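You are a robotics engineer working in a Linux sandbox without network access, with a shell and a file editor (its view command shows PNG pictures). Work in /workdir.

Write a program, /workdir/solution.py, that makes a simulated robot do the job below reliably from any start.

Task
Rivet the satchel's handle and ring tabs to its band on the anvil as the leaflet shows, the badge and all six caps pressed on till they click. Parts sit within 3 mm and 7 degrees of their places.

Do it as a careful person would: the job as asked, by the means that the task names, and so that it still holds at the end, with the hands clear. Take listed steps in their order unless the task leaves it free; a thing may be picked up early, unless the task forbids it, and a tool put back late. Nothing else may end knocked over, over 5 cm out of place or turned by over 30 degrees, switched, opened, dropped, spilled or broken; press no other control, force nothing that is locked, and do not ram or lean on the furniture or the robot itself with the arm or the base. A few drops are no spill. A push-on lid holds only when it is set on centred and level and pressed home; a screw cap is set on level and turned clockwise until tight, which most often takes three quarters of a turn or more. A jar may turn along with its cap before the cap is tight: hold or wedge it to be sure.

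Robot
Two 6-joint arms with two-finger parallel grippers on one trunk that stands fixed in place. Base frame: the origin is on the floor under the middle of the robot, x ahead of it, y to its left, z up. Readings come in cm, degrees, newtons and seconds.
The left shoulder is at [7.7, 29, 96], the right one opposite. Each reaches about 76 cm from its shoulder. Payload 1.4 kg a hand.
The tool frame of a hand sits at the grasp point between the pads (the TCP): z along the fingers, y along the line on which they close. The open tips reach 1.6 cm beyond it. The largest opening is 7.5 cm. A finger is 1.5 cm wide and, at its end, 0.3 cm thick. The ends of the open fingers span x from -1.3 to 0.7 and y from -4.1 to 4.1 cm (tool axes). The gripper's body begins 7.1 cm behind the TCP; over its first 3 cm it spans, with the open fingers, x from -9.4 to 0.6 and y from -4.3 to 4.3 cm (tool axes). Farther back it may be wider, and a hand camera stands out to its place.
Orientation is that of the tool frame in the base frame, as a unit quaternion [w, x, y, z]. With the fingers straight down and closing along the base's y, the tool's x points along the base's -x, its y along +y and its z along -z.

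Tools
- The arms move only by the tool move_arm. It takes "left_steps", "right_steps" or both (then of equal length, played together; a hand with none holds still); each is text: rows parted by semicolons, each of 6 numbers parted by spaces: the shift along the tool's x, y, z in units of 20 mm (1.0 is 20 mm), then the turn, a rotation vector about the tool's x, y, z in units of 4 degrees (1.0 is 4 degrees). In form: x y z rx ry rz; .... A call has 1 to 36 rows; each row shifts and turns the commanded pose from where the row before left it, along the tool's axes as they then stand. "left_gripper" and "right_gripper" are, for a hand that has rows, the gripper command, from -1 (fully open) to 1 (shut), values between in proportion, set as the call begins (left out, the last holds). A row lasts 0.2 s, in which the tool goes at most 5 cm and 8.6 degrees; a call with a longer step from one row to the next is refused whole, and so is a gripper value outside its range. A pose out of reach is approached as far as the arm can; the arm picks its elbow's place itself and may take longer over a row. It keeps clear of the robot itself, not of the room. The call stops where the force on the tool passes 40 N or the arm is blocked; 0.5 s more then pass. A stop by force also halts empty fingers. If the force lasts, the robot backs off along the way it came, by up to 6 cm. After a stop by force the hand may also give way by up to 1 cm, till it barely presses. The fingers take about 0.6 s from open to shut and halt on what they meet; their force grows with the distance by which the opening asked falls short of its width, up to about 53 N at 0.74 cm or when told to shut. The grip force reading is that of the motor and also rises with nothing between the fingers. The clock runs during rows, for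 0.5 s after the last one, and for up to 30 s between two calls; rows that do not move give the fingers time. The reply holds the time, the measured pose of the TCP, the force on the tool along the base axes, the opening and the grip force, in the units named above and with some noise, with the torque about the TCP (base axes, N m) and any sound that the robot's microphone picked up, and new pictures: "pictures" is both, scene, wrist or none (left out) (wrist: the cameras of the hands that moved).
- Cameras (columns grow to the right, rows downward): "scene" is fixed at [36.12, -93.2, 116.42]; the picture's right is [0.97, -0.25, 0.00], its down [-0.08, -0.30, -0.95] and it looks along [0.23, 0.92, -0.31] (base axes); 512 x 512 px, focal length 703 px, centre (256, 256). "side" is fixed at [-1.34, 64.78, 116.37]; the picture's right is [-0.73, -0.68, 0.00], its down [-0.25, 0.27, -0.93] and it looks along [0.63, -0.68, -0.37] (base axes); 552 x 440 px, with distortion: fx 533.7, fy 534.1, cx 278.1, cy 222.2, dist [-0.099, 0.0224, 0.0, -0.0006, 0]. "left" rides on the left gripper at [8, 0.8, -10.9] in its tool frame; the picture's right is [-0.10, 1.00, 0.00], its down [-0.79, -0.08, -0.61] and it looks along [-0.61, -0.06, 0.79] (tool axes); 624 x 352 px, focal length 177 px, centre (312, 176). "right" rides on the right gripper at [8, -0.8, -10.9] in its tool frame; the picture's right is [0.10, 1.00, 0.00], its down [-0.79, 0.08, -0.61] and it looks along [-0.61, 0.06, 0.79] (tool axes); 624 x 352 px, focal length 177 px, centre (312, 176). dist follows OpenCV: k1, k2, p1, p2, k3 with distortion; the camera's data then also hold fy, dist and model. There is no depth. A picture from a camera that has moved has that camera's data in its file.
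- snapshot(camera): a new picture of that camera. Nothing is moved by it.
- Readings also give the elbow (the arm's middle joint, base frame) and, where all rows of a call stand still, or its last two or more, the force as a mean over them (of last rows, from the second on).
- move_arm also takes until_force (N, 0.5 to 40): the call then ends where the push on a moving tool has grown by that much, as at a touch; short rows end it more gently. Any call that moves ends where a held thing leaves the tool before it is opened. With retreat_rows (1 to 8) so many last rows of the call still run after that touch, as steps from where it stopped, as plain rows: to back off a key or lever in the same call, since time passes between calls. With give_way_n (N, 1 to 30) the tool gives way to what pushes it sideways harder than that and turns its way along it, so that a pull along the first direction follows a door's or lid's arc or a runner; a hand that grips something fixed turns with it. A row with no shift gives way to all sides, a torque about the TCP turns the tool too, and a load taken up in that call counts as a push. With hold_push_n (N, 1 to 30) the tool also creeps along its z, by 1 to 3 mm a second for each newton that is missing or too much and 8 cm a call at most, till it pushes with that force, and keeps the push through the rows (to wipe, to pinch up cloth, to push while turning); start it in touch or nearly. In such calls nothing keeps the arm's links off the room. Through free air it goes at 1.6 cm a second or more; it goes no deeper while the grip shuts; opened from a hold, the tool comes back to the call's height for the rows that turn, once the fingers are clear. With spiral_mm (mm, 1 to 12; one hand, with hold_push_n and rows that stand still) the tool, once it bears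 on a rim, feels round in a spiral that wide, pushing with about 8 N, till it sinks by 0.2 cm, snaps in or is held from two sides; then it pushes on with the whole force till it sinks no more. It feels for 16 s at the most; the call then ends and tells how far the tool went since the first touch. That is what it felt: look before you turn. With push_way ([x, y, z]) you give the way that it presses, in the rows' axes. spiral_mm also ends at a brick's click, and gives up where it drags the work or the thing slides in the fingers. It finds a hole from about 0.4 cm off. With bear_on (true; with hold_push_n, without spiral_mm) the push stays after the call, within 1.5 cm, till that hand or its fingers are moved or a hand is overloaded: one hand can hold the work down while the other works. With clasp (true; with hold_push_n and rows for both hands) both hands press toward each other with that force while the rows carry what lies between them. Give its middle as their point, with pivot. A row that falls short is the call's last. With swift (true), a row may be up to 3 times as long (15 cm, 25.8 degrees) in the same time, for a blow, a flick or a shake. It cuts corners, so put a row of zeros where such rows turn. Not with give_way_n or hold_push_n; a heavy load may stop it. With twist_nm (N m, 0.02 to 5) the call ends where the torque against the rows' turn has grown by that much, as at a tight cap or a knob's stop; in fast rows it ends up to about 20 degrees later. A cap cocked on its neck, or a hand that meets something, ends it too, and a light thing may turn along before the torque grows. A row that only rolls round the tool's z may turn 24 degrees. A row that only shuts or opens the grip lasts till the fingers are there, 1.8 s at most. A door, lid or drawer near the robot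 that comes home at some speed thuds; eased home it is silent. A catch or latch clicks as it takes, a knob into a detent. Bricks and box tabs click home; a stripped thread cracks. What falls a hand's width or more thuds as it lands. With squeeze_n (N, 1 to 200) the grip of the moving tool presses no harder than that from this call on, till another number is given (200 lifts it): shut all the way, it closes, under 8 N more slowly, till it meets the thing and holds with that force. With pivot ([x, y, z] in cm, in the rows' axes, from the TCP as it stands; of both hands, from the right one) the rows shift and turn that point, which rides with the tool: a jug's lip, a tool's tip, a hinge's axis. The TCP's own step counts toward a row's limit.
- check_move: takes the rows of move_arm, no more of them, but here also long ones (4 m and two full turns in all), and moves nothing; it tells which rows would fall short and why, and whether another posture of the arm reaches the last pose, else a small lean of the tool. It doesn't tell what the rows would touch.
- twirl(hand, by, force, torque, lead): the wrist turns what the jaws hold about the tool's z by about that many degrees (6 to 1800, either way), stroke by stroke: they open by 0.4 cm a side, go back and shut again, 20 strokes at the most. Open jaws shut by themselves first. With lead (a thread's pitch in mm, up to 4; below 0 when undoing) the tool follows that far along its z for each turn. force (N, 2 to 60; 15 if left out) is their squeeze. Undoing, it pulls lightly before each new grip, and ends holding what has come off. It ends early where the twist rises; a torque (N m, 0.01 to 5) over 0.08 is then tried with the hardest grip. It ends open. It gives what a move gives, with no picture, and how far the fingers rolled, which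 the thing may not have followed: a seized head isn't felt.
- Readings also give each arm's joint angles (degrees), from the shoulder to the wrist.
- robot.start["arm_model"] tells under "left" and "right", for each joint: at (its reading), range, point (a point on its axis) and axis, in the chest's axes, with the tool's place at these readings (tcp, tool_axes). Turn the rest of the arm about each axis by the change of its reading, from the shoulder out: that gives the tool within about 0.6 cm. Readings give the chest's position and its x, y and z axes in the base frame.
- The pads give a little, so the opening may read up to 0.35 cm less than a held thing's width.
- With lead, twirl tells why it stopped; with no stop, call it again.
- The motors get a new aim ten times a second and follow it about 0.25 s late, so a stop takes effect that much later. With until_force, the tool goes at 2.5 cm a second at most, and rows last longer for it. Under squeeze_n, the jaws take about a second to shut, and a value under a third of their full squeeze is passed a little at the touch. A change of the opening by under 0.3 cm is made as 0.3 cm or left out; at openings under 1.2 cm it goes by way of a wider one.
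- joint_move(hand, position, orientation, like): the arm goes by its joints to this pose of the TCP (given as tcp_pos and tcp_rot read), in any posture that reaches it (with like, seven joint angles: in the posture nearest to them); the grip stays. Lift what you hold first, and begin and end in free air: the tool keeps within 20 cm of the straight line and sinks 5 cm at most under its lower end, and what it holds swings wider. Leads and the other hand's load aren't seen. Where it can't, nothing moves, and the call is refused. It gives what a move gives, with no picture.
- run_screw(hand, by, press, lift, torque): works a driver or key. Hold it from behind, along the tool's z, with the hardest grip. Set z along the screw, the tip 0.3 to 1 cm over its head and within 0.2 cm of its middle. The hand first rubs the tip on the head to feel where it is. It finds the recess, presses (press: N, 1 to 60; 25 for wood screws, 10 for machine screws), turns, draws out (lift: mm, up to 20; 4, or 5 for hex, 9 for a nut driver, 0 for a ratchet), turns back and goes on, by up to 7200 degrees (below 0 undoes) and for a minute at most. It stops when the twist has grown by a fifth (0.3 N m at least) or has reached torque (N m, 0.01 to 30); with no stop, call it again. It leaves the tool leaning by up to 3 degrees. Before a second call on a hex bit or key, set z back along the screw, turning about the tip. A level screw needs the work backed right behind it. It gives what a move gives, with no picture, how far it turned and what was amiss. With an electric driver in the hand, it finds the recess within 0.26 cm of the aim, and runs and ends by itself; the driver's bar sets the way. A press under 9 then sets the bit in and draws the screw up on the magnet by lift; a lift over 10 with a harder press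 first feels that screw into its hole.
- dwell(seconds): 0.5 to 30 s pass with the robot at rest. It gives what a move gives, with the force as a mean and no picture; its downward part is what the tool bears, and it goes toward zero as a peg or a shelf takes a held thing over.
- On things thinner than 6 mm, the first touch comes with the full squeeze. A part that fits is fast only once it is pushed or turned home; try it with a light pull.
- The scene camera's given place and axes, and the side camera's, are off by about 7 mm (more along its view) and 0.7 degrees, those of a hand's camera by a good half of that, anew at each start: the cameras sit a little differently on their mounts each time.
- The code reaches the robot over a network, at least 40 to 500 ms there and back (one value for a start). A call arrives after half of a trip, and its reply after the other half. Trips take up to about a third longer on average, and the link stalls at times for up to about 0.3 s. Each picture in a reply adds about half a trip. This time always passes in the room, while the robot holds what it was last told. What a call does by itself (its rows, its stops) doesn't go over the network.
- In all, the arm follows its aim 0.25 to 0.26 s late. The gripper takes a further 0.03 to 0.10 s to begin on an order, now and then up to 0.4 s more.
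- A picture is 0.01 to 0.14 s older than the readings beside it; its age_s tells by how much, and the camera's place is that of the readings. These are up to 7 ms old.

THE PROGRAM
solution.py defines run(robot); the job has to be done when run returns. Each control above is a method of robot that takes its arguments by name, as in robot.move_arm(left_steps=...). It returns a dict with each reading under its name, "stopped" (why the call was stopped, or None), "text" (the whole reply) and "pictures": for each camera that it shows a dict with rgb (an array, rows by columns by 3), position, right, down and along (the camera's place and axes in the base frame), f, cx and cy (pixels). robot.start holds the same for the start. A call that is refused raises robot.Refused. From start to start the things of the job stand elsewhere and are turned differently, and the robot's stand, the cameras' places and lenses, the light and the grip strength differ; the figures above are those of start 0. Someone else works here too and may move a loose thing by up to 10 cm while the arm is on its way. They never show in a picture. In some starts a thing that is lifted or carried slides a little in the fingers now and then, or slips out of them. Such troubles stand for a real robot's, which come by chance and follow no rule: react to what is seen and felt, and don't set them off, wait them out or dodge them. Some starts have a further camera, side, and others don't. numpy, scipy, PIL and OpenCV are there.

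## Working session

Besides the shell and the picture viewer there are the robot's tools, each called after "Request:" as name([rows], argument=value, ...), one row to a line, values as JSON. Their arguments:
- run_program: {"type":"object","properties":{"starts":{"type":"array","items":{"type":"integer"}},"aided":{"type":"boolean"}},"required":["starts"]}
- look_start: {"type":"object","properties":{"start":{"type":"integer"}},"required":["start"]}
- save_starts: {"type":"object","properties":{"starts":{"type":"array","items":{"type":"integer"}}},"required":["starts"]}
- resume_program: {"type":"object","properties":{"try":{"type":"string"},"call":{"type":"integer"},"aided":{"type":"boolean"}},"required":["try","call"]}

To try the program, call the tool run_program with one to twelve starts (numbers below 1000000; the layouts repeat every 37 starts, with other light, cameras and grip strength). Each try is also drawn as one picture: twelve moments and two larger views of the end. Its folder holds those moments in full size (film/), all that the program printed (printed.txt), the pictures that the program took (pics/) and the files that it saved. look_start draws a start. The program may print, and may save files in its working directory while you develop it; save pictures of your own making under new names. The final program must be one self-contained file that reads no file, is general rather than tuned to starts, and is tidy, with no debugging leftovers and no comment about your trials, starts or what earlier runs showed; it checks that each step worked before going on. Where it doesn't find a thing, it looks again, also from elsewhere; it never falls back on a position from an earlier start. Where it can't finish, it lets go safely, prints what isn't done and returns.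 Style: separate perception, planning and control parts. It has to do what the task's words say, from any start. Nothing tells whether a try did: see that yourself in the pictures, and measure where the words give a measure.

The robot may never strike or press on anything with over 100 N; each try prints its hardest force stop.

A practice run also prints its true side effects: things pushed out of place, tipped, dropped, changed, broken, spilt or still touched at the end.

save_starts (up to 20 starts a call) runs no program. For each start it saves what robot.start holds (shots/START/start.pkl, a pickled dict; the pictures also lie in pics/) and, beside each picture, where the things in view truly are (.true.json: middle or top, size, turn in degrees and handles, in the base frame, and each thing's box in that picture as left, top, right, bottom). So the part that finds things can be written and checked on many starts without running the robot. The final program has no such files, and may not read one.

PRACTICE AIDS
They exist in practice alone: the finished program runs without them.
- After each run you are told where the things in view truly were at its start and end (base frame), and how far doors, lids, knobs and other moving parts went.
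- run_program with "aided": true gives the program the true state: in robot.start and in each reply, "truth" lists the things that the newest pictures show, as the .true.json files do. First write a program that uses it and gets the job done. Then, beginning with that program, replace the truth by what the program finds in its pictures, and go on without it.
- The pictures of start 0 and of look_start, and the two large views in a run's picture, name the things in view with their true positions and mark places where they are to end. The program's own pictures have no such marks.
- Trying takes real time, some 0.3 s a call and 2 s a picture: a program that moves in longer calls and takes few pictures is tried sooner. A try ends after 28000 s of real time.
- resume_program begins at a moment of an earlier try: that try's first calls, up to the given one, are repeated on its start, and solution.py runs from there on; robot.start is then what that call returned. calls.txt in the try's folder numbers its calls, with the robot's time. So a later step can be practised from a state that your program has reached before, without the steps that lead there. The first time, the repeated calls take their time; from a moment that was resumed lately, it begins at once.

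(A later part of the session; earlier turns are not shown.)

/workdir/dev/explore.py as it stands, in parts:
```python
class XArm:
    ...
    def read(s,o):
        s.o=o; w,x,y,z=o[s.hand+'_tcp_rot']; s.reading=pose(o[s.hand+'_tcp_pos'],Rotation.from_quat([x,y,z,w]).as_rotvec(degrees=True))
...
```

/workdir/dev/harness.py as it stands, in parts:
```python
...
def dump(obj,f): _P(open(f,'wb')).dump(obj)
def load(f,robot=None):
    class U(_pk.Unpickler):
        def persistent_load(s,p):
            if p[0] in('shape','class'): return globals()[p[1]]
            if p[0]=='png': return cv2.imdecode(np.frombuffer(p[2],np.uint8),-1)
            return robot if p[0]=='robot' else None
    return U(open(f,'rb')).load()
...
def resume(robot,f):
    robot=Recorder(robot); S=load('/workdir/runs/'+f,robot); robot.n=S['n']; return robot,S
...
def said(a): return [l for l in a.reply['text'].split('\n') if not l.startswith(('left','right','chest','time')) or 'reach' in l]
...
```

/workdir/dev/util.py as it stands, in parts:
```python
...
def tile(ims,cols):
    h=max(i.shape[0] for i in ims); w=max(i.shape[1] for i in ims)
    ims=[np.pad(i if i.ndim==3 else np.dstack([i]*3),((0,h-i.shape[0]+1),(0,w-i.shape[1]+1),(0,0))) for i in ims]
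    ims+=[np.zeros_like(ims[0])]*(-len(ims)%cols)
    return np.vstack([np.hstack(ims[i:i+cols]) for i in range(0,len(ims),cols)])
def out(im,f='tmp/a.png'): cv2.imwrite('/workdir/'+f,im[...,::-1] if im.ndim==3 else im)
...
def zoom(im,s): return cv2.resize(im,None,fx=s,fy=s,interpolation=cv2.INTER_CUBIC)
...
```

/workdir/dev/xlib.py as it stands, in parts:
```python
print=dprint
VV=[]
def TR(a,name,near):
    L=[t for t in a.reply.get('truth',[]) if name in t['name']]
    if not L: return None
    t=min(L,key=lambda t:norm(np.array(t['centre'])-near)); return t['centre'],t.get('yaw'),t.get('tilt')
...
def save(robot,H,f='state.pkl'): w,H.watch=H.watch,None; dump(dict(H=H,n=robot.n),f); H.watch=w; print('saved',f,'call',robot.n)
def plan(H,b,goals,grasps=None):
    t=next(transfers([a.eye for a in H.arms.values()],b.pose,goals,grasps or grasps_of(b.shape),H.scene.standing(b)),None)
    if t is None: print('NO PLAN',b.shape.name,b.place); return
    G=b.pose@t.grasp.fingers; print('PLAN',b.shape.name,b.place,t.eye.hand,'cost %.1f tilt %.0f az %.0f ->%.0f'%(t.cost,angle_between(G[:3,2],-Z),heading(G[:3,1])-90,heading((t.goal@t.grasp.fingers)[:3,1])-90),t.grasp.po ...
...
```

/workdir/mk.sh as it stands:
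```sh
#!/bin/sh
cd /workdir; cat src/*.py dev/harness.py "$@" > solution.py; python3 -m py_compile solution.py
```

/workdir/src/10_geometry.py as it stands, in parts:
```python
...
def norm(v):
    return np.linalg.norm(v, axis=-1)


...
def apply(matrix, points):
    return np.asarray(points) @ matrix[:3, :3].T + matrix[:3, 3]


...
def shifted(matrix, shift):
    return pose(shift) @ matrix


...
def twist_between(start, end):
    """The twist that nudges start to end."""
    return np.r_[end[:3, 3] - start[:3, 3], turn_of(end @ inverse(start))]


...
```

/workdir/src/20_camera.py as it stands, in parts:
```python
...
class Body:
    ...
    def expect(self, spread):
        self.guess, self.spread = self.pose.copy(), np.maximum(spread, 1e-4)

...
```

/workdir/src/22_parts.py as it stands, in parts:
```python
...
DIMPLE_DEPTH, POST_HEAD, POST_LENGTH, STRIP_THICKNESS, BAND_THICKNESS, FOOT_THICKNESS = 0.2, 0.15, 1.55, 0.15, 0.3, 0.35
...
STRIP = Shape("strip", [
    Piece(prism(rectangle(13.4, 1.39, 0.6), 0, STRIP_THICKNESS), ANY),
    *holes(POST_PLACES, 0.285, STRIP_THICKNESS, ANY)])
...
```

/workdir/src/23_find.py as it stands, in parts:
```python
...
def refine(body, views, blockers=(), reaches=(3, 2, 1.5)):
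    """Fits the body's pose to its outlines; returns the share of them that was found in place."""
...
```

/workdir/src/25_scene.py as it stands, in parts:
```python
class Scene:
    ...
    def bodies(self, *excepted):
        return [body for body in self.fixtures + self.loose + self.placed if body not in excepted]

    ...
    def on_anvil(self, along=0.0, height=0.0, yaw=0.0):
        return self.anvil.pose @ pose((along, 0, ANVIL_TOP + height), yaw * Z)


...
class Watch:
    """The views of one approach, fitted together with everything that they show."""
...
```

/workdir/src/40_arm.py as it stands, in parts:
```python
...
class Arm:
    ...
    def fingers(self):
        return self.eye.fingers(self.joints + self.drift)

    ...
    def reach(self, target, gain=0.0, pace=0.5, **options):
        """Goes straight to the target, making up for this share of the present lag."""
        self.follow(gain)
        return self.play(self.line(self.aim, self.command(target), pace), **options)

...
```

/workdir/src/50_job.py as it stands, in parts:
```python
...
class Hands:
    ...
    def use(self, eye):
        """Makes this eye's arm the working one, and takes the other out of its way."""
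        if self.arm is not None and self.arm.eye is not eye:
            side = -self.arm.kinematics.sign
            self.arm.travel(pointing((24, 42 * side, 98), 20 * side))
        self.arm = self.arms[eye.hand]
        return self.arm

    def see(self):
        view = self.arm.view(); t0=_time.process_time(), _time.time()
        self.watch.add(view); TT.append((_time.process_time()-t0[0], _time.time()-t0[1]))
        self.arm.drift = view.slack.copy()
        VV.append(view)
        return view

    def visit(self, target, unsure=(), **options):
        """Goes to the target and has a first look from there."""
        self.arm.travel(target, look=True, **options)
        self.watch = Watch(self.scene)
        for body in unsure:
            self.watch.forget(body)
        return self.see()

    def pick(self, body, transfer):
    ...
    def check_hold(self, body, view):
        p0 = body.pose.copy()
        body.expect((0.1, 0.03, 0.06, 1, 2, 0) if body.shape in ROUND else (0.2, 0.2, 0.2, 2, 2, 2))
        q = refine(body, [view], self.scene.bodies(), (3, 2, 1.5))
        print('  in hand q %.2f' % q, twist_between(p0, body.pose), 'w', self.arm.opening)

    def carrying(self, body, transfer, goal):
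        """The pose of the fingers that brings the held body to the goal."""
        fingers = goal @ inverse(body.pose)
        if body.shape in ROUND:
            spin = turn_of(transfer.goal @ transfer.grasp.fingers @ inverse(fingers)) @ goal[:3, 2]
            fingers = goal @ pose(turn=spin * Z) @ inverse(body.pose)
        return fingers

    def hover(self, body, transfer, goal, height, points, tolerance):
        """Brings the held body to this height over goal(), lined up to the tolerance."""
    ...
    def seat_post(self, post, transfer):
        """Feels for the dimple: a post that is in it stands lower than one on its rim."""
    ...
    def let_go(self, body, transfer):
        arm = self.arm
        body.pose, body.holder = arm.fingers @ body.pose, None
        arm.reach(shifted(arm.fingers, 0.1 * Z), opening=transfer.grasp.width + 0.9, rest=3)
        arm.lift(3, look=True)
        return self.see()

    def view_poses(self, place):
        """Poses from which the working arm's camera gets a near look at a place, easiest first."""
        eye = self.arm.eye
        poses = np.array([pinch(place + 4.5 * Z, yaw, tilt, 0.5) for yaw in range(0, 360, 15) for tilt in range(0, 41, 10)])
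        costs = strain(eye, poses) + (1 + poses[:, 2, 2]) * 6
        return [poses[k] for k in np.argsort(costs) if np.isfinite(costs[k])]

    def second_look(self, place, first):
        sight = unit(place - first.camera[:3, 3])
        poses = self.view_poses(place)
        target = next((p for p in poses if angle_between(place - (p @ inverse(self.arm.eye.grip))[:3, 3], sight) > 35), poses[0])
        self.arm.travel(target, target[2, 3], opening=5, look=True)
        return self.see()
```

```bash
cd /workdir && cat dev/off.py dev/util.py dev/x3.py && ls runs runs/023_start4 && tail -60 runs/023_start4/dev.txt && cat shots/4/pics/*scene*.true.json | head -80
```

```text
import sys; sys.path.insert(0,'/workdir/dev')
from util import *
for f in sorted(glob.glob('/workdir/src/*.py')): exec(compile(open(f).read(),f,'exec'))
def getviews(run):
    L=loadlog(run); st=L[0][2]; eyes={h:Eye(h,st) for h in('left','right')}
    V=[View(eyes[h],o) for n,k,o in L[1:] for h in o.get('pictures',{}) if h in eyes]
    return L,eyes,V
def truth(k):
    T={}
    for f in glob.glob('/workdir/shots/%d/pics/*.true.json'%(k%37)):
        for t in json.load(open(f))['things']: T[(t['name'],tuple(t['centre']))]=t
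    return list(T.values())
def rect(v,T,ea,eb,res,ch=None):
    A,B=np.meshgrid(np.arange(ea[0],ea[1],res)+res/2,np.arange(eb[1],eb[0],-res)-res/2)
    uv=v.project(apply(T,np.dstack([A,B,0*A])))
    return sample(v.raw if ch is None else v.channel(ch),uv,cv2.INTER_CUBIC),sample(v.clear,uv,cv2.INTER_NEAREST)
S9=[0,1,2,3,4,5,8,14,17,22,28,35]
def draw(v,bodies,s=3,box=None,blockers=(),found=True,reach=2):
    im=zoom(v.raw,s).copy(); U=[]
    for b in bodies:
        for look,P,uv,n in outline_samples(v,b,blockers):
            U.append(uv)
            for p in uv: cv2.circle(im,tuple(((p+.5)*s-.5).round().astype(int)),0 if s<6 else 1,(255,0,0),-1)
    if box is not None:
        if np.isscalar(box):
            c=np.vstack(U).mean(0) if U else v.project(outer_frame(v,bodies[0])[:3,3]); c=np.clip(c,box,[624-box,352-box]); box=(c[0]-box,c[1]-box,c[0]+box,c[1]+box)
        x0,y0,x1,y1=[int(a)*s for a in box]; im=im[y0:y1,x0:x1]
    return im
def calib(V):
    eyes=list({v.eye:0 for v in V})
    marks,S=calibrate_on_spots(V); A=Body(ANVIL,Plan(V,.25,(22,-36),(72,42)).search(*PATTERNS[ANVIL])[0][1],(1,1,.0,0,0,2))
    for r in (4,3): adjust([trace(v,A,r) for v in V],[A],tolerance=r/2)
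    for r in (3,2,1.5,1.5):
        T=[trace(v,A,r,noise=1) for v in V]; adjust(S+T,[A]+marks,V,eyes,tolerance=r/3)
    return A,marks,S,T
def facing(v,o,ext,res,ch=None):
    d=unit(o-v.camera[:3,3]); a=unit(np.cross(d,Z)); b=np.cross(a,d)
    return rect(v,frame(o,a,b,-d),(-ext,ext),(-ext,ext),res,ch)[0]
def nearest(V,p,k):
    return sorted([v for v in V if v.shows(p+np.array([[1,1,0],[-1,-1,0],[1,-1,1],[-1,1,1]])*.7).all()],key=lambda v:-v.scale(p))[:k]
def loadC(k):
    C=pickle.load(open('/workdir/tmp/C.pkl','rb'))[k]; L,eyes,V=getviews('/workdir/runs/010_start%d'%k)
    for h in eyes: eyes[h].errors=C['errors'][h]; eyes[h].grip=C['grip'][h]
    for v,s in zip(V,C['slack']): v.slack=s; v.update()
    return eyes,V,Body(ANVIL,C['anvil'],(1,1,0,0,0,2))
def tr(k,name): return [t for t in truth(k) if name in t['name']]
def blend(V,F,ea,eb,res,power=6,top=None):
    A,B=np.meshgrid(np.arange(ea[0],ea[1],res)+res/2,np.arange(eb[1],eb[0],-res)-res/2); P=apply(F,np.dstack([A,B,0*A])); tot=wt=0
    for v in V:
        uv=v.project(P); d=v.camera[:3,3]-P; w=sample(cv2.erode(v.clear,np.ones((5,5))),uv,cv2.INTER_NEAREST)*(v.scale(P)/10*np.clip(unit(d)@F[:3,2],0,1))**power*(((P-v.camera[:3,3])@v.camera[:3,2])>2)
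        tot=tot+w[...,None]*sample(v.channel('rgb'),uv,cv2.INTER_CUBIC); wt=wt+w
    return tot/np.maximum(wt,1e-12)[...,None]
def ticks(im,ea,eb,res):
    im=np.ascontiguousarray(im)
    for a in range(int(np.ceil(ea[0])),int(ea[1])+1):
        x=int((a-ea[0])/res); cv2.line(im,(x,0),(x,6 if a%5 else 14),(255,255,0))
    for b in range(int(np.ceil(eb[0])),int(eb[1])+1):
        y=int((eb[1]-b)/res); cv2.line(im,(0,y),(6 if b else 14,y),(255,255,0))
    return im
SHAPES={s.name:s for s in (ANVIL,STRIP,BAND,RACK,HANDLE,TAB,BADGE,STAND,POST,CAP,BLOCK)}
def loadB(k):
    eyes,V,A=loadC(k); C=pickle.load(open('/workdir/tmp/C.pkl','rb'))[k]
    return eyes,V,[Body(SHAPES[n],p,s) for n,p,s in C['bodies']]
def infront(v,b,sc=5): return b.shape.radius>5 or (v.shows(b.place) and v.scale(b.place)>sc and (b.place-v.camera[:3,3])@v.camera[:3,2]>3)
exec(open('/workdir/dev/harness.py').read())
print=_b.print
import pickle, cv2, numpy as np, glob, json, os, sys, time
np.set_printoptions(precision=3,suppress=True,linewidth=170)
def loadlog(run):
    L=pickle.load(open(run+'/log.pkl','rb'))
    for n,k,o in L:
        for p in o.get('pictures',{}).values(): p['rgb']=cv2.imdecode(p['rgb'],1)
    return L
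def tile(ims,cols):
    h=max(i.shape[0] for i in ims); w=max(i.shape[1] for i in ims)
    ims=[np.pad(i if i.ndim==3 else np.dstack([i]*3),((0,h-i.shape[0]+1),(0,w-i.shape[1]+1),(0,0))) for i in ims]
    ims+=[np.zeros_like(ims[0])]*(-len(ims)%cols)
    return np.vstack([np.hstack(ims[i:i+cols]) for i in range(0,len(ims),cols)])
def out(im,f='tmp/a.png'): cv2.imwrite('/workdir/'+f,im[...,::-1] if im.ndim==3 else im)
def u8(a,lo=0,hi=1): return np.clip((a-lo)/(hi-lo)*255,0,255).astype(np.uint8)
def zoom(im,s): return cv2.resize(im,None,fx=s,fy=s,interpolation=cv2.INTER_CUBIC)
def label(im,t): im=np.ascontiguousarray(im); cv2.putText(im,str(t),(2,11),0,.4,(255,255,0),1); return im
def run(robot):
    robot,H=from11(robot); a=H.arms['right']; T=reaching(a,(40,-12,85),15); a.travel(T)
    def test(name,f,n=5):
        D=[]
        for k in range(n):
            a.reach(shifted(T,.6*Z),.5); a.reach(T,.5); p=a.fingers; f(k); D.append(twist_between(p,a.fingers)[:3]*10)
        print(name,np.array(D).round(1).tolist(),'w',a.opening)
    test('still1',lambda k:a.play([],rest=1)); test('still8',lambda k:a.play([],rest=8))
    test('grip8',lambda k:a.play([],rest=8,opening=(1,2.5)[k%2]))
    test('grip1',lambda k:a.play([],rest=1,opening=(1,2.5)[k%2]))
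    test('same grip',lambda k:a.play([],rest=4,opening=1))
    test('squeeze',lambda k:a.play([],rest=8,opening=(0,2.5)[k%2],squeeze_n=30))
    test('dwell',lambda k:a.note(robot.dwell(seconds=2)))
    test('look',lambda k:a.play([],rest=1,look=True),3)
runs:
003_start8
004_start0
005_start0
006_start0
006_start5
007_start0
008_start5
009_start0
009_start1
009_start14
009_start17
009_start2
009_start22
009_start28
009_start3
009_start35
009_start4
009_start5
009_start8
010_start2
010_start22
010_start4
011_start4
012_start4
013_start4
014_start4
015_start4
016_start4
017_start4
018_start4
019_start4
020_start4
021_start4
022_start4
023_start4

runs/023_start4:
calls.txt
dev.txt
film
film.png
pics
printed.txt
solution.py
state.pkl
views.pkl
   touch [-0.11  0.03 -0.22] [ 0.07 -0.14  2.13]
 RESULT q 0.96 [ 0.03  0.01 -0.   -0.18  0.83 -0.  ] tip [0.05 0.01] ([47.5, 3.5, 77.2], 41.0, 0) [47.38  3.56] call 76 [0.2 0.2]
PLAN post [ 43.63 -26.84  75.2 ] right cost 0.6 tilt 20 az -30 ->30 [ 0.28 -0.16  0.86]
 at grasp q 0.79 0.76 [-0.1   0.03  0.   -0.    0.   -0.  ] err [-0.03 -0.07  0.    0.17  0.16  0.15]
 shut w 0.3 moved [-0.03  0.25 -0.21  0.09  0.05 -0.14] vs plan [ 0.02  0.   -0.11  0.06 -0.25  0.18] []
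  in hand q 1.00 [-0.05  0.01 -0.01 -0.03  0.04  0.  ] w 0.3
  in hand q 0.92 [-0.01 -0.    0.   -0.02 -0.02  0.  ] w 0.3
  in hand q 0.83 [-0.02 -0.01  0.01 -0.05 -0.34  0.  ] w 0.3
   touch [-0.06  0.11 -0.11] [0.09 0.35 2.98]
  in hand q 0.67 [-0.01 -0.01  0.   -0.1  -0.19  0.  ] w 0.3
   ray shift [-0.08 -0.05  0.08]
   touch [0.05 0.01 0.05] [-0.28 -0.41  3.12]
   touch [ 0.03 -0.09 -0.01] [-0.72 -0.31  2.6 ]
   touch [ 0.01  0.02 -0.01] [0.07 0.   3.26]
   touch [-0.04 -0.07 -0.02] [0.11 0.47 2.99]
   touch [ 0.01  0.1  -0.15] [0.19 0.31 2.57]
 RESULT q 1.00 [ 0.07 -0.01 -0.   -1.24  2.19  0.  ] tip [0.12 0.02] ([47.5, 1.4, 77.2], 157.0, 0) [47.39  1.46] call 96 [0.2 0.2]
PLAN post [ 53.59 -29.38  74.  ] right cost 0.1 tilt 0 az -105 ->-240 [-0.07 -0.25  0.62]
 at grasp q 0.79 0.88 [ 0.06  0.03 -0.   -0.    0.    0.  ] err [-0.02  0.01  0.06  0.21 -0.06 -0.08]
 shut w 0.3 moved [ 0.08  0.07  0.15 -0.06  0.15  0.08] vs plan [ 0.01  0.   -0.06 -0.08 -0.03 -0.06] []
  in hand q 0.80 [ 0.01 -0.    0.01  0.02 -0.52  0.  ] w 0.3
  in hand q 0.90 [-0.04 -0.   -0.    0.01 -0.3  -0.  ] w 0.3
  in hand q 0.90 [ 0.03  0.    0.01  0.06 -0.67  0.  ] w 0.3
   touch [0.   0.07 0.01] [1.06 0.78 3.05]
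  in hand q 1.00 [ 0.   -0.    0.    0.04 -0.52  0.  ] w 0.3
   ray shift [ 0.   -0.01  0.01]
   touch [-0.04  0.07  0.01] [0.43 0.97 3.46]
   touch [ 0.01  0.   -0.2 ] [-0.29 -0.22  1.76]
 RESULT q 1.00 [ 0.01 -0.    0.    2.58 -0.81 -0.  ] tip [-0.01 -0.07] ([47.4, -13.5, 77.2], 29.0, 0) [ 47.44 -13.54] call 113 [0.19 0.19]
PLAN post [ 58.25 -28.73  73.99] right cost 0.5 tilt 20 az 0 ->30 [0.33 0.   0.86]
 at grasp q 0.96 0.92 [-0.16  0.03  0.   -0.    0.   -0.  ] err [ 0.09 -0.01  0.03  0.03 -0.17 -0.16]
 shut w 0.33 moved [-0.04 -0.03  0.13  0.   -0.13 -0.02] vs plan [ 0.1  -0.   -0.02  0.03  0.22 -0.27] []
  in hand q 1.00 [-0.04 -0.01  0.   -0.02  0.07 -0.  ] w 0.33
  in hand q 1.00 [-0.03  0.    0.01  0.05 -0.17 -0.  ] w 0.33
  in hand q 1.00 [ 0.    0.    0.01  0.11  0.   -0.  ] w 0.33
   touch [ 0.   -0.02 -0.01] [-0.53 -0.53  2.62]
  in hand q 1.00 [-0.02 -0.01  0.01 -0.02 -0.07  0.  ] w 0.33
   ray shift [ 0.01  0.01 -0.01]
   touch [0.09 0.07 0.01] [-0.97  0.09  2.67]
   touch [-0.06  0.13 -0.  ] [-0.55 -0.39  4.75]
   touch [-0.04  0.14 -0.  ] [0.09 0.06 2.89]
   touch [ 0.05 -0.01 -0.01] [-0.41 -0.23  3.42]
   touch [-0.01 -0.09 -0.19] [-1.17 -0.55  1.78]
 RESULT q 0.91 [ 0.04 -0.02 -0.    5.78 -9.38  0.  ] tip [-0.21 -0.17] ([47.4, -15.6, 77.2], 167.0, 0) [ 47.44 -15.64] call 133 [0.19 0.19]
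PLAN post [ 28.51 -23.11  74.  ] right cost 0.3 tilt 5 az 15 ->-90 [0.17 0.05 0.67]
 at grasp q 0.94 0.97 [-0.06  0.05 -0.    0.    0.    0.  ] err [ 0.01 -0.1   0.01 -0.18 -0.11 -0.05]
 shut w 0.3 moved [ 0.03  0.16  0.09 -0.12  0.11 -0.19] vs plan [-0.1   0.   -0.11 -0.33 -0.02  0.23] []
  in hand q 0.25 [-0.04 -0.   -0.01 -0.01  0.07 -0.  ] w 0.3
  in hand q 0.25 [-0.02 -0.   -0.   -0.    0.04 -0.  ] w 0.3
  in hand q 0.25 [-0.02 -0.   -0.   -0.01  0.04 -0.  ] w 0.3
   touch [ 0.02 -0.03 -0.15] [-1.02 -0.42  1.46]
  in hand q 0.25 [ 0.01 -0.    0.   -0.01 -0.02  0.  ] w 0.3
   ray shift [-0.01  0.07  0.15]
   touch [-0.09  0.24 -0.02] [-0.53 -0.21  2.46]
   touch [ 0.06  0.11 -0.03] [ 0.54 -0.37  3.35]
   touch [ 0.15  0.06 -0.01] [-1.54 -0.21  2.26]
   touch [-0.03 -0.07 -0.01] [-0.81 -0.51  2.89]
   touch [-0.03 -0.03 -0.24] [-0.41 -0.22  2.88]
 RESULT q 0.94 [-0.01 -0.1  -0.   -4.52 -1.67 -0.  ] tip [-0.06  0.02] ([47.5, -18.1, 77.2], -119.0, 0) [ 47.45 -18.14] call 152 [0.19 0.19]
saved state.pkl call 152
{"time_s": 0.0, "things": [{"name": "stiffening strip", "centre": [47.9, 24.6, 76.1], "size": [26.8, 2.8, 0.2], "yaw": -12.0, "tilt": 0, "foot_top_z": [76.0, 76.1], "box": [132, 139, 278, 164]}, {"name": "leather band", "centre": [46.5, 18.0, 76.2], "size": [28.4, 4.0, 0.3], "yaw": -12.0, "tilt": 0, "foot_top_z": [76.0, 76.3], "box": [128, 160, 289, 193]}, {"name": "rivet post", "centre": [32.1, -9.2, 74.8], "size": [1.1, 1.1, 1.6], "yaw": 42.0, "tilt": 0, "foot_top_z": [74.0, 75.6], "box": [171, 322, 179, 332]}, {"name": "rivet post", "centre": [53.7, -29.2, 74.8], "size": [1.1, 1.1, 1.6], "yaw": 164.0, "tilt": 0, "foot_top_z": [74.0, 75.6], "box": [359, 389, 367, 398]}, {"name": "rivet post", "centre": [58.3, -28.6, 74.8], "size": [1.1, 1.1, 1.6], "yaw": 136.0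, "tilt": 0, "foot_top_z": [74.0, 75.6], "box": [386, 374, 394, 384]}, {"name": "rivet post", "centre": [43.7, -26.7, 76.0], "size": [1.1, 1.1, 1.6], "yaw": 90.0, "tilt": 10, "foot_top_z": [75.0, 76.9], "box": [286, 392, 294, 402]}, {"name": "rivet post", "centre": [28.6, -22.9, 74.8], "size": [1.1, 1.1, 1.6], "yaw": -14.0, "tilt": 0, "foot_top_z": [74.0, 75.6]}, {"name": "rivet post", "centre": [50.6, -26.6, 74.8], "size": [1.1, 1.1, 1.6], "yaw": 11.0, "tilt": 0, "foot_top_z": [74.0, 75.6], "box": [331, 380, 339, 390]}, {"name": "leather handle", "centre": [60.0, -12.8, 76.7], "size": [21.2, 2.4, 5.6], "yaw": 90.0, "tilt": 0, "foot_top_z": [73.9, 79.5], "box": [320, 242, 390, 349]}, {"name": "ring tab", "centre": [30.5, -31.5, 75.5], "size": [2.9, 3.1, 3.0], "yaw": 86.0, "tilt": 0, "foot_top_z": [74.0, 77.0]}, {"name": "ring tab", "centre": [36.1, 8.5, 75.5], "size": [2.9, 3.1, 3.0], "yaw": -14.0, "tilt": 0, "foot_top_z": [74.0, 77.0], "box": [160, 222, 177, 243]}, {"name": "rivet cap", "centre": [40.2, -21.5, 74.5], "size": [1.2, 1.2, 1.0], "yaw": -1.0, "tilt": 0, "foot_top_z": [74.0, 75.0], "box": [249, 373, 258, 383]}, {"name": "rivet cap", "centre": [54.4, -13.8, 74.5], "size": [1.2, 1.2, 1.0], "yaw": -117.0, "tilt": 0, "foot_top_z": [74.0, 75.0], "box": [318, 303, 327, 312]}, {"name": "rivet cap", "centre": [34.0, -14.3, 74.5], "size": [1.2, 1.2, 1.0], "yaw": 100.0, "tilt": 0, "foot_top_z": [74.0, 75.0], "box": [193, 346, 201, 355]}, {"name": "rivet cap", "centre": [52.9, -23.0, 74.5], "size": [1.2, 1.2, 1.0], "yaw": -72.0, "tilt": 0, "foot_top_z": [74.0, 75.0], "box": [335, 354, 344, 364]}, {"name": "rivet cap", "centre": [37.5, -17.2, 74.5], "size": [1.2, 1.2, 1.0], "yaw": 142.0, "tilt": 0, "foot_top_z": [74.0, 75.0], "box": [222, 354, 231, 364]}]}
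```

View /workdir/start0/pics/000_scene.png

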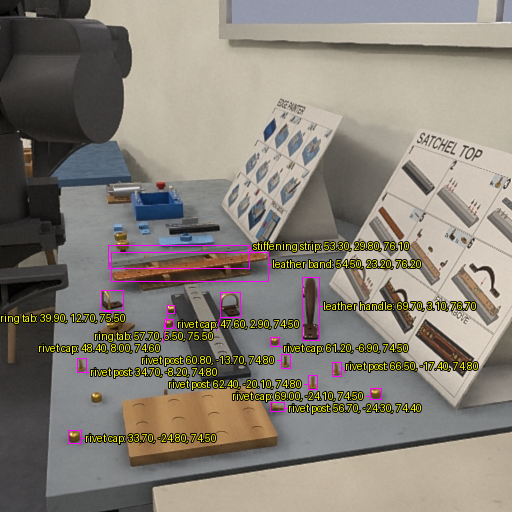

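```bash
cd /workdir && cat >> dev/xlib.py <<'E'
def cont(robot,f):
    robot,S=resume(robot,f); return robot,S['H']
def inspect_post(H,b,goal,vs):
    vs.append(H.second_look(goal[:3,3],vs[0]))
    b.pose=goal.copy(); b.expect((.3,.3,.05,10,10,0)); q=refine(b,vs,H.scene.bodies(),(4,3,2,1.5,1.5))
    e=twist_between(goal,b.pose); tip=apply(b.pose,1.5*Z)-goal[:3,3]; print(' RESULT q %.2f'%q,e,'tip',tip[:2],TR(H.arm,'post',b.place),goal[:2,3],'call',H.arm.robot.n); return norm(tip[:2])
E
cat > dev/x4.py <<'E'
def run(robot):
    robot,H=cont(robot,'023_start4/state.pkl'); sc=H.scene
    try:
        b=sc.placed[0]; goal=sc.on_anvil(12.1,-DIMPLE_DEPTH); H.use(H.arms['left'].eye)
        vs=[H.visit(H.view_poses(goal[:3,3])[0],[b],opening=5)]
        for k in range(3):
            if inspect_post(H,b,goal,vs)<.22: break
            t=plan(H,b,[sc.on_anvil(12.1,-DIMPLE_DEPTH,y) for y in range(0,360,15)])
            H.pick(b,t); H.check_hold(b,H.visit(H.carrying(b,t,shifted(t.goal,2.5*Z)))); H.seat_post(b,t); vs=[H.let_go(b,t)]
        save(robot,H,'posts.pkl')
        b=[b for b in sc.loose if b.shape is STRIP][0]
        t=plan(H,b,[sc.on_anvil(0,0,y) for y in (0,180)])
        H.pick(b,t); print(TR(H.arm,'strip',b.place), H.arm.fingers@b.pose)
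        side=t.goal[:3,1]*np.sign(t.goal[0,1])
        H.check_hold(b,H.visit(H.carrying(b,t,shifted(t.goal,3*Z+2.5*side)))); print(TR(H.arm,'strip',b.place), H.arm.fingers@b.pose)
        H.t=t
    finally: dump(VV,'views.pkl'); save(robot,H)
E
./mk.sh dev/xlib.py dev/x4.py
```

```text
(no output)
```

Request:
resume_program(try="023_start4", call=152, aided=true)

```text
start 4: the program ran to its end; ended at 439 s after 12 calls; force stops 0; side effects: sh strip is still touched; picture: runs/024_start4/film.png
truly, at the start (base frame, cm): stiffening strip middle [47.9, 24.6, 76.1], turned -12.0 degrees; leather band middle [46.5, 18.0, 76.2], turned -12.0 degrees; rivet post middle [32.1, -9.2, 74.8], turned 42.0 degrees; rivet post middle [53.7, -29.2, 74.8], turned 164.0 degrees; rivet post middle [58.3, -28.6, 74.8], turned 136.0 degrees; rivet post middle [43.7, -26.7, 76.0], turned 90.0 degrees; rivet post middle [28.6, -22.9, 74.8], turned -14.0 degrees; rivet post middle [50.6, -26.6, 74.8], turned 11.0 degrees; leather handle middle [60.0, -12.8, 76.7], turned 90.0 degrees; ring tab middle [30.5, -31.5, 75.5], turned 86.0 degrees; ring tab middle [36.1, 8.5, 75.5], turned -14.0 degrees; rivet cap middle [40.2, -21.5, 74.5], turned -1.0 degrees; rivet cap middle [54.4, -13.8, 74.5], turned -117.0 degrees; rivet cap middle [34.0, -14.3, 74.5], turned 100.0 degrees; rivet cap middle [52.9, -23.0, 74.5], turned -72.0 degrees; rivet cap middle [37.5, -17.2, 74.5], turned 142.0 degrees
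truly, at the end (base frame, cm): stiffening strip middle [50.0, -5.7, 79.3], turned -89.0 degrees; leather band middle [46.5, 18.0, 76.2], turned -12.0 degrees; rivet post middle [47.5, 6.0, 77.3], turned 67.0 degrees; rivet post middle [47.4, -13.6, 77.2], turned 29.0 degrees; rivet post middle [47.4, -15.6, 77.2], turned 166.0 degrees; rivet post middle [47.5, 1.5, 77.3], turned 150.0 degrees; rivet post middle [47.5, -18.1, 77.3], turned -119.0 degrees; rivet post middle [47.5, 3.5, 77.3], turned 42.0 degrees; leather handle middle [60.0, -12.8, 76.7], turned 90.0 degrees; ring tab middle [30.5, -31.5, 75.5], turned 86.0 degrees; ring tab middle [36.1, 8.5, 75.5], turned -14.0 degrees; rivet cap middle [40.2, -21.5, 74.5], turned -1.0 degrees; rivet cap middle [54.4, -13.8, 74.5], turned -117.0 degrees; rivet cap middle [34.0, -14.3, 74.5], turned 100.0 degrees; rivet cap middle [52.9, -23.0, 74.5], turned -72.0 degrees; rivet cap middle [37.5, -17.2, 74.5], turned 142.0 degrees
```

```bash
cd /workdir && cat runs/024_start4/dev.txt
```

```text
 RESULT q 0.94 [ 0.02 -0.15 -0.03 -8.67  0.29  0.  ] tip [0.03 0.08] ([47.5, 6.0, 77.3], 67.0, 15) [47.37  6.06] call 156
saved posts.pkl call 156
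PLAN strip [47.71 24.74 75.95] left cost 1.7 tilt 30 az -12 ->-90 [-1.7  0.  -0.1]
 at grasp q 0.95 0.96 [-0.1  -0.05  0.03  0.    0.   -0.14] err [-0.1  -0.04  0.04 -0.09 -0.02  0.27]
 shut w 2.7 moved [-0.08  0.24  0.1  -0.23 -0.15 -0.04] vs plan [-0.21 -0.01 -0.03 -0.04 -0.11  0.28] []
  in hand q 0.92 [ 0.01  0.    0.06 -0.11  0.31  0.04] w 2.7
  in hand q 0.91 [ 0.01 -0.    0.01 -0.43  0.12  0.27] w 2.7
([47.3, 24.7, 77.8], -12.0, 1) [[ 0.98  0.21  0.03 47.02]
 [-0.21  0.98 -0.01 24.74]
 [-0.03  0.01  1.   77.61]
 [ 0.    0.    0.    1.  ]]
  in hand q 0.89 [-0.02  0.01 -0.05  0.48 -0.29 -0.37] w 2.7
([50.0, -5.7, 79.3], -89.0, 1) [[ 0.02  1.    0.02 50.03]
 [-1.    0.02 -0.01 -5.57]
 [-0.01 -0.02  1.   79.23]
 [ 0.    0.    0.    1.  ]]
saved state.pkl call 164
```

```bash
cd /workdir && cat > tmp/v.py <<'E'
exec(open('/workdir/dev/off.py').read())
V=load('runs/024_start4/views.pkl'); H=load('runs/024_start4/state.pkl')['H']
out(tile([zoom(V[-1].raw,1.5),np.hstack([zoom(v.raw,.75) for v in V[:2]])],1))
E
python3 tmp/v.py
```

```text
(no output)
```

View /workdir/tmp/a.png

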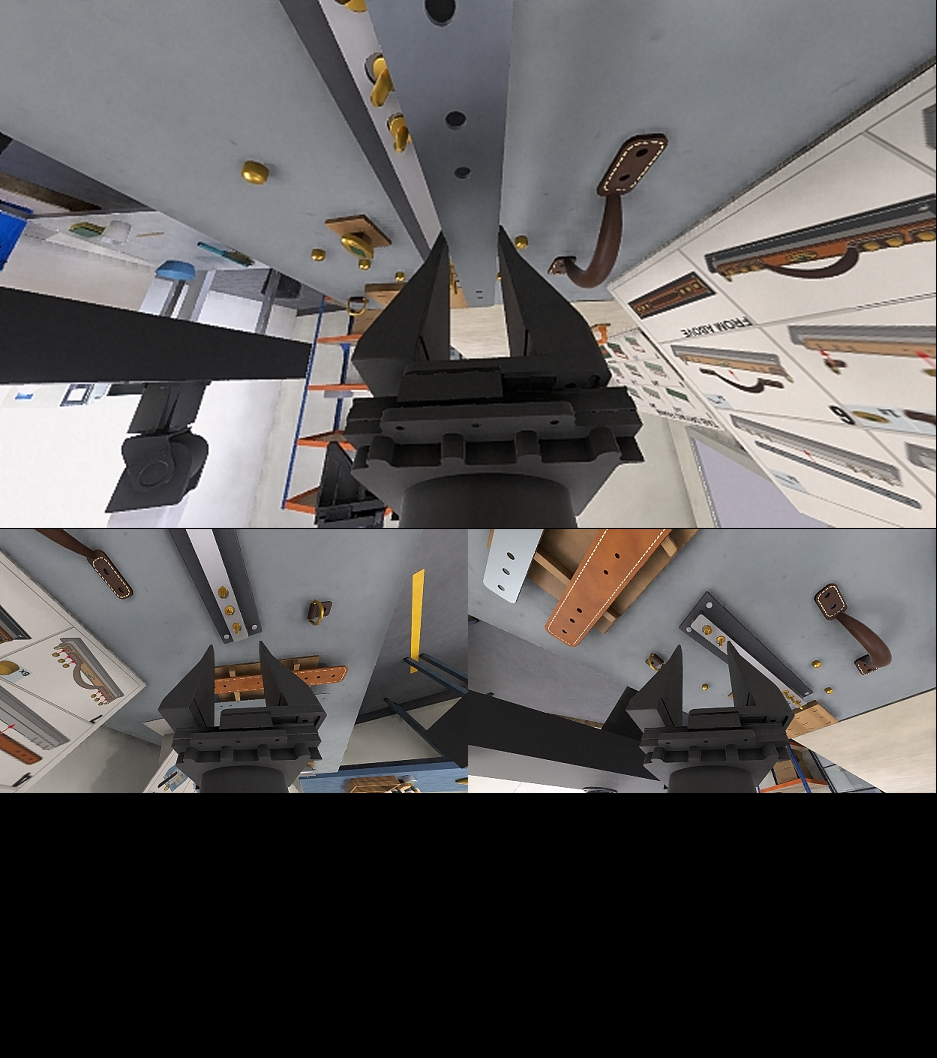

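```bash
cd /workdir && cat >> dev/xlib.py <<'E'
def errs(H,b,goal,pts): return (apply(H.arm.fingers@b.pose,pts)-apply(goal,pts)).round(2).tolist()
def posts_truth(a): return [(t['centre'],t['tilt']) for t in a.reply.get('truth',[]) if 'post' in t['name']]
E
cat > dev/x5.py <<'E'
def run(robot):
    robot,H=cont(robot,'024_start4/state.pkl'); sc=H.scene; t=H.t; a=H.arm; H.watch=Watch(sc)
    b=[b for b in sc.loose if b.shape is STRIP][0]; goal=t.goal; pts=np.outer([-12.1,12.1],X)
    try:
        H.check_hold(b,H.see())
        H.hover(b,t,lambda:goal,1.35+.3,pts,.07); print(TR(a,'strip',b.place),posts_truth(a))
        for h in (1.2,.9,.6,.3):
            a.reach(H.carrying(b,t,shifted(goal,h*Z)),.3,look=True); v=H.see(); H.check_hold(b,v); print(h,errs(H,b,goal,pts),a.force,TR(a,'strip',b.place),posts_truth(a),said(a))
    finally: dump(VV,'views.pkl'); save(robot,H)
E
./mk.sh dev/xlib.py dev/x5.py
```

```text
(no output)
```

Request:
resume_program(try="024_start4", call=164, aided=true)

```text
start 4: the program ran to its end; ended at 453 s after 9 calls; force stops 0; side effects: sh strip is still touched; sh post3 does not stay where it was left; picture: runs/025_start4/film.png
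truly, at the start (base frame, cm): stiffening strip middle [47.9, 24.6, 76.1], turned -12.0 degrees; leather band middle [46.5, 18.0, 76.2], turned -12.0 degrees; rivet post middle [32.1, -9.2, 74.8], turned 42.0 degrees; rivet post middle [53.7, -29.2, 74.8], turned 164.0 degrees; rivet post middle [58.3, -28.6, 74.8], turned 136.0 degrees; rivet post middle [43.7, -26.7, 76.0], turned 90.0 degrees; rivet post middle [28.6, -22.9, 74.8], turned -14.0 degrees; rivet post middle [50.6, -26.6, 74.8], turned 11.0 degrees; leather handle middle [60.0, -12.8, 76.7], turned 90.0 degrees; ring tab middle [30.5, -31.5, 75.5], turned 86.0 degrees; ring tab middle [36.1, 8.5, 75.5], turned -14.0 degrees; rivet cap middle [40.2, -21.5, 74.5], turned -1.0 degrees; rivet cap middle [54.4, -13.8, 74.5], turned -117.0 degrees; rivet cap middle [34.0, -14.3, 74.5], turned 100.0 degrees; rivet cap middle [52.9, -23.0, 74.5], turned -72.0 degrees; rivet cap middle [37.5, -17.2, 74.5], turned 142.0 degrees
truly, at the end (base frame, cm): stiffening strip middle [47.8, -6.3, 78.1], turned -90.0 degrees; leather band middle [46.5, 18.0, 76.2], turned -12.0 degrees; rivet post middle [47.5, 6.0, 77.3], turned 67.0 degrees; rivet post middle [47.6, 1.5, 77.3], turned 149.0 degrees; rivet post middle [47.5, 3.5, 77.3], turned 42.0 degrees; leather handle middle [60.0, -12.8, 76.7], turned 90.0 degrees; ring tab middle [30.5, -31.5, 75.5], turned 86.0 degrees; ring tab middle [36.1, 8.5, 75.5], turned -14.0 degrees; rivet cap middle [40.2, -21.5, 74.5], turned -1.0 degrees; rivet cap middle [54.4, -13.8, 74.5], turned -117.0 degrees; rivet cap middle [34.0, -14.3, 74.5], turned 100.0 degrees; rivet cap middle [52.9, -23.0, 74.5], turned -72.0 degrees; rivet cap middle [37.5, -17.2, 74.5],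 turned 142.0 degrees; rivet cap middle [37.0, -2.7, 74.5], turned 33.0 degrees; oval badge middle [39.9, -10.8, 75.6], turned -82.0 degrees; badge rest middle [39.9, -10.8, 74.7], turned -82.0 degrees
```

```bash
cd /workdir && cat runs/025_start4/dev.txt; tail -3 runs/024_start4/calls.txt | cut -c1-200
```

```text
  in hand q 0.89 [ 0.01 -0.   -0.02 -0.07 -0.01  0.06] w 2.7
  in hand q 0.91 [-0.03 -0.    0.03  0.57  0.07 -0.32] w 2.7
  in hand q 0.95 [ 0.01 -0.01  0.    0.03  0.02  0.02] w 2.7
  hover calls 2 errors [ 0.05 -0.03  0.13 -0.02 -0.03  0.1 ] F [ 0.69 -0.14 -0.95] drift [-0.14  0.02  0.04  0.06  0.12 -0.05]
([47.4, -6.2, 78.4], -90.0, 0) [([47.5, 6.0, 77.3], 15), ([47.4, -13.6, 77.2], 0), ([47.4, -15.6, 77.2], 0), ([47.5, 1.5, 77.3], 13), ([47.5, -18.1, 77.3], 14), ([47.5, 3.5, 77.3], 13)]
  in hand q 0.94 [ 0.01  0.01 -0.01  0.08  0.27 -0.08] w 2.7
1.2 [[0.09, -0.07, 1.49], [0.19, -0.07, 1.53]] [ 1.68 -1.54  0.17] ([47.5, -6.3, 78.1], -90.0, 1) [([47.5, 6.0, 77.3], 15), ([47.4, -13.6, 77.2], 0), ([47.4, -15.6, 77.2], 0), ([47.5, 1.5, 77.3], 13), ([47.5, -18.1, 77.3], 14), ([47.5, 3.5, 77.3], 13)] []
  in hand q 0.94 [ 0.01 -0.01  0.02 -0.8   0.44  0.5 ] w 2.7
0.9 [[0.12, -0.07, 1.49], [0.18, -0.07, 1.46]] [ 0.88 -0.37  1.45] ([47.5, -6.3, 78.1], -90.0, 1) [([47.5, 6.0, 77.3], 15), ([47.4, -13.6, 77.2], 0), ([47.4, -15.6, 77.2], 0), ([47.5, 1.5, 77.3], 13), ([47.5, -18.1, 77.3], 14), ([47.5, 3.5, 77.3], 13)] []
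  in hand q 0.97 [ 0.01  0.    0.01 -0.48  0.15  0.27] w 2.7
0.6 [[0.12, -0.1, 1.46], [0.24, -0.1, 1.47]] [ 0.33 -0.05  2.51] ([47.6, -6.3, 78.1], -90.0, 1) [([47.5, 6.0, 77.3], 15), ([47.4, -13.6, 77.2], 0), ([47.4, -15.6, 77.2], 0), ([47.5, 1.5, 77.3], 13), ([47.5, -18.1, 77.3], 14), ([47.5, 3.5, 77.3], 13)] []
  in hand q 0.89 [ 0.    0.01 -0.06  0.74  0.13 -0.51] w 2.7
0.3 [[0.33, -0.16, 1.5], [0.46, -0.16, 1.56]] [-1.91  1.69  2.53] ([47.8, -6.3, 78.1], -90.0, 1) [([47.5, 6.0, 77.3], 15), ([47.4, -13.6, 77.2], 0), ([47.4, -15.6, 77.2], 0), ([47.6, 1.5, 77.3], 15), ([47.6, -18.1, 77.3], 19), ([47.5, 3.5, 77.3], 13)] []
saved state.pkl call 173
162 430.6 s move_arm
163 433.1 s move_arm
164 439.0 s move_arm
```

```bash
cd /workdir && cat > tmp/v.py <<'E'
exec(open('/workdir/dev/off.py').read())
for f in ('023_start4/state.pkl','024_start4/posts.pkl','024_start4/state.pkl'):
    H=load('runs/'+f)['H']
    for h,a in H.arms.items(): print(f,h,a.reply['time_s'],[(t['centre'],t['yaw'],t['tilt']) for t in a.reply.get('truth',[]) if 'post' in t['name'] and t['centre'][2]>77])
E
python3 tmp/v.py; sed -n '150,156p' runs/023_start4/calls.txt;  sed -n '150,156p' runs/024_start4/calls.txt; ls runs/024_start4/pics | tail -5; cat runs/024_start4/printed.txt | head
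```

```text
023_start4/state.pkl left 147.8 [([47.5, 6.0, 77.3], 67.0, 15)]
023_start4/state.pkl right 392.5 [([47.5, 6.0, 77.3], 67.0, 15), ([47.4, -13.5, 77.2], 29.0, 0), ([47.4, -15.6, 77.2], 167.0, 0), ([47.5, -18.1, 77.2], -119.0, 0), ([47.5, 3.5, 77.2], 41.0, 0)]
024_start4/posts.pkl left 414.0 [([47.5, 6.0, 77.3], 67.0, 15), ([47.4, -13.6, 77.2], 29.0, 0), ([47.4, -15.6, 77.2], 166.0, 0), ([47.5, -18.1, 77.3], -119.0, 14), ([47.5, 3.5, 77.3], 42.0, 13)]
024_start4/posts.pkl right 398.3 [([47.5, 6.0, 77.3], 67.0, 15), ([47.4, -13.6, 77.2], 29.0, 0), ([47.4, -15.6, 77.2], 166.0, 0), ([47.5, -18.1, 77.3], -119.0, 14), ([47.5, 3.5, 77.3], 42.0, 13)]
024_start4/state.pkl left 439.0 [([47.5, 6.0, 77.3], 67.0, 15), ([47.4, -13.6, 77.2], 29.0, 0), ([47.4, -15.6, 77.2], 166.0, 0), ([47.5, 1.5, 77.3], 150.0, 13), ([47.5, -18.1, 77.3], -119.0, 14), ([47.5, 3.5, 77.3], 42.0, 13)]
024_start4/state.pkl right 398.3 [([47.5, 6.0, 77.3], 67.0, 15), ([47.4, -13.6, 77.2], 29.0, 0), ([47.4, -15.6, 77.2], 166.0, 0), ([47.5, -18.1, 77.3], -119.0, 14), ([47.5, 3.5, 77.3], 42.0, 13)]
150 388.5 s move_arm
151 390.1 s move_arm
152 392.5 s move_arm
150 388.4 s move_arm
151 390.0 s move_arm
152 392.4 s move_arm
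153 398.3 s move_arm
154 404.3 s move_arm
155 412.4 s move_arm
156 414.0 s move_arm
204_left.png
205_left.json
205_left.png
206_left.json
206_left.png
```

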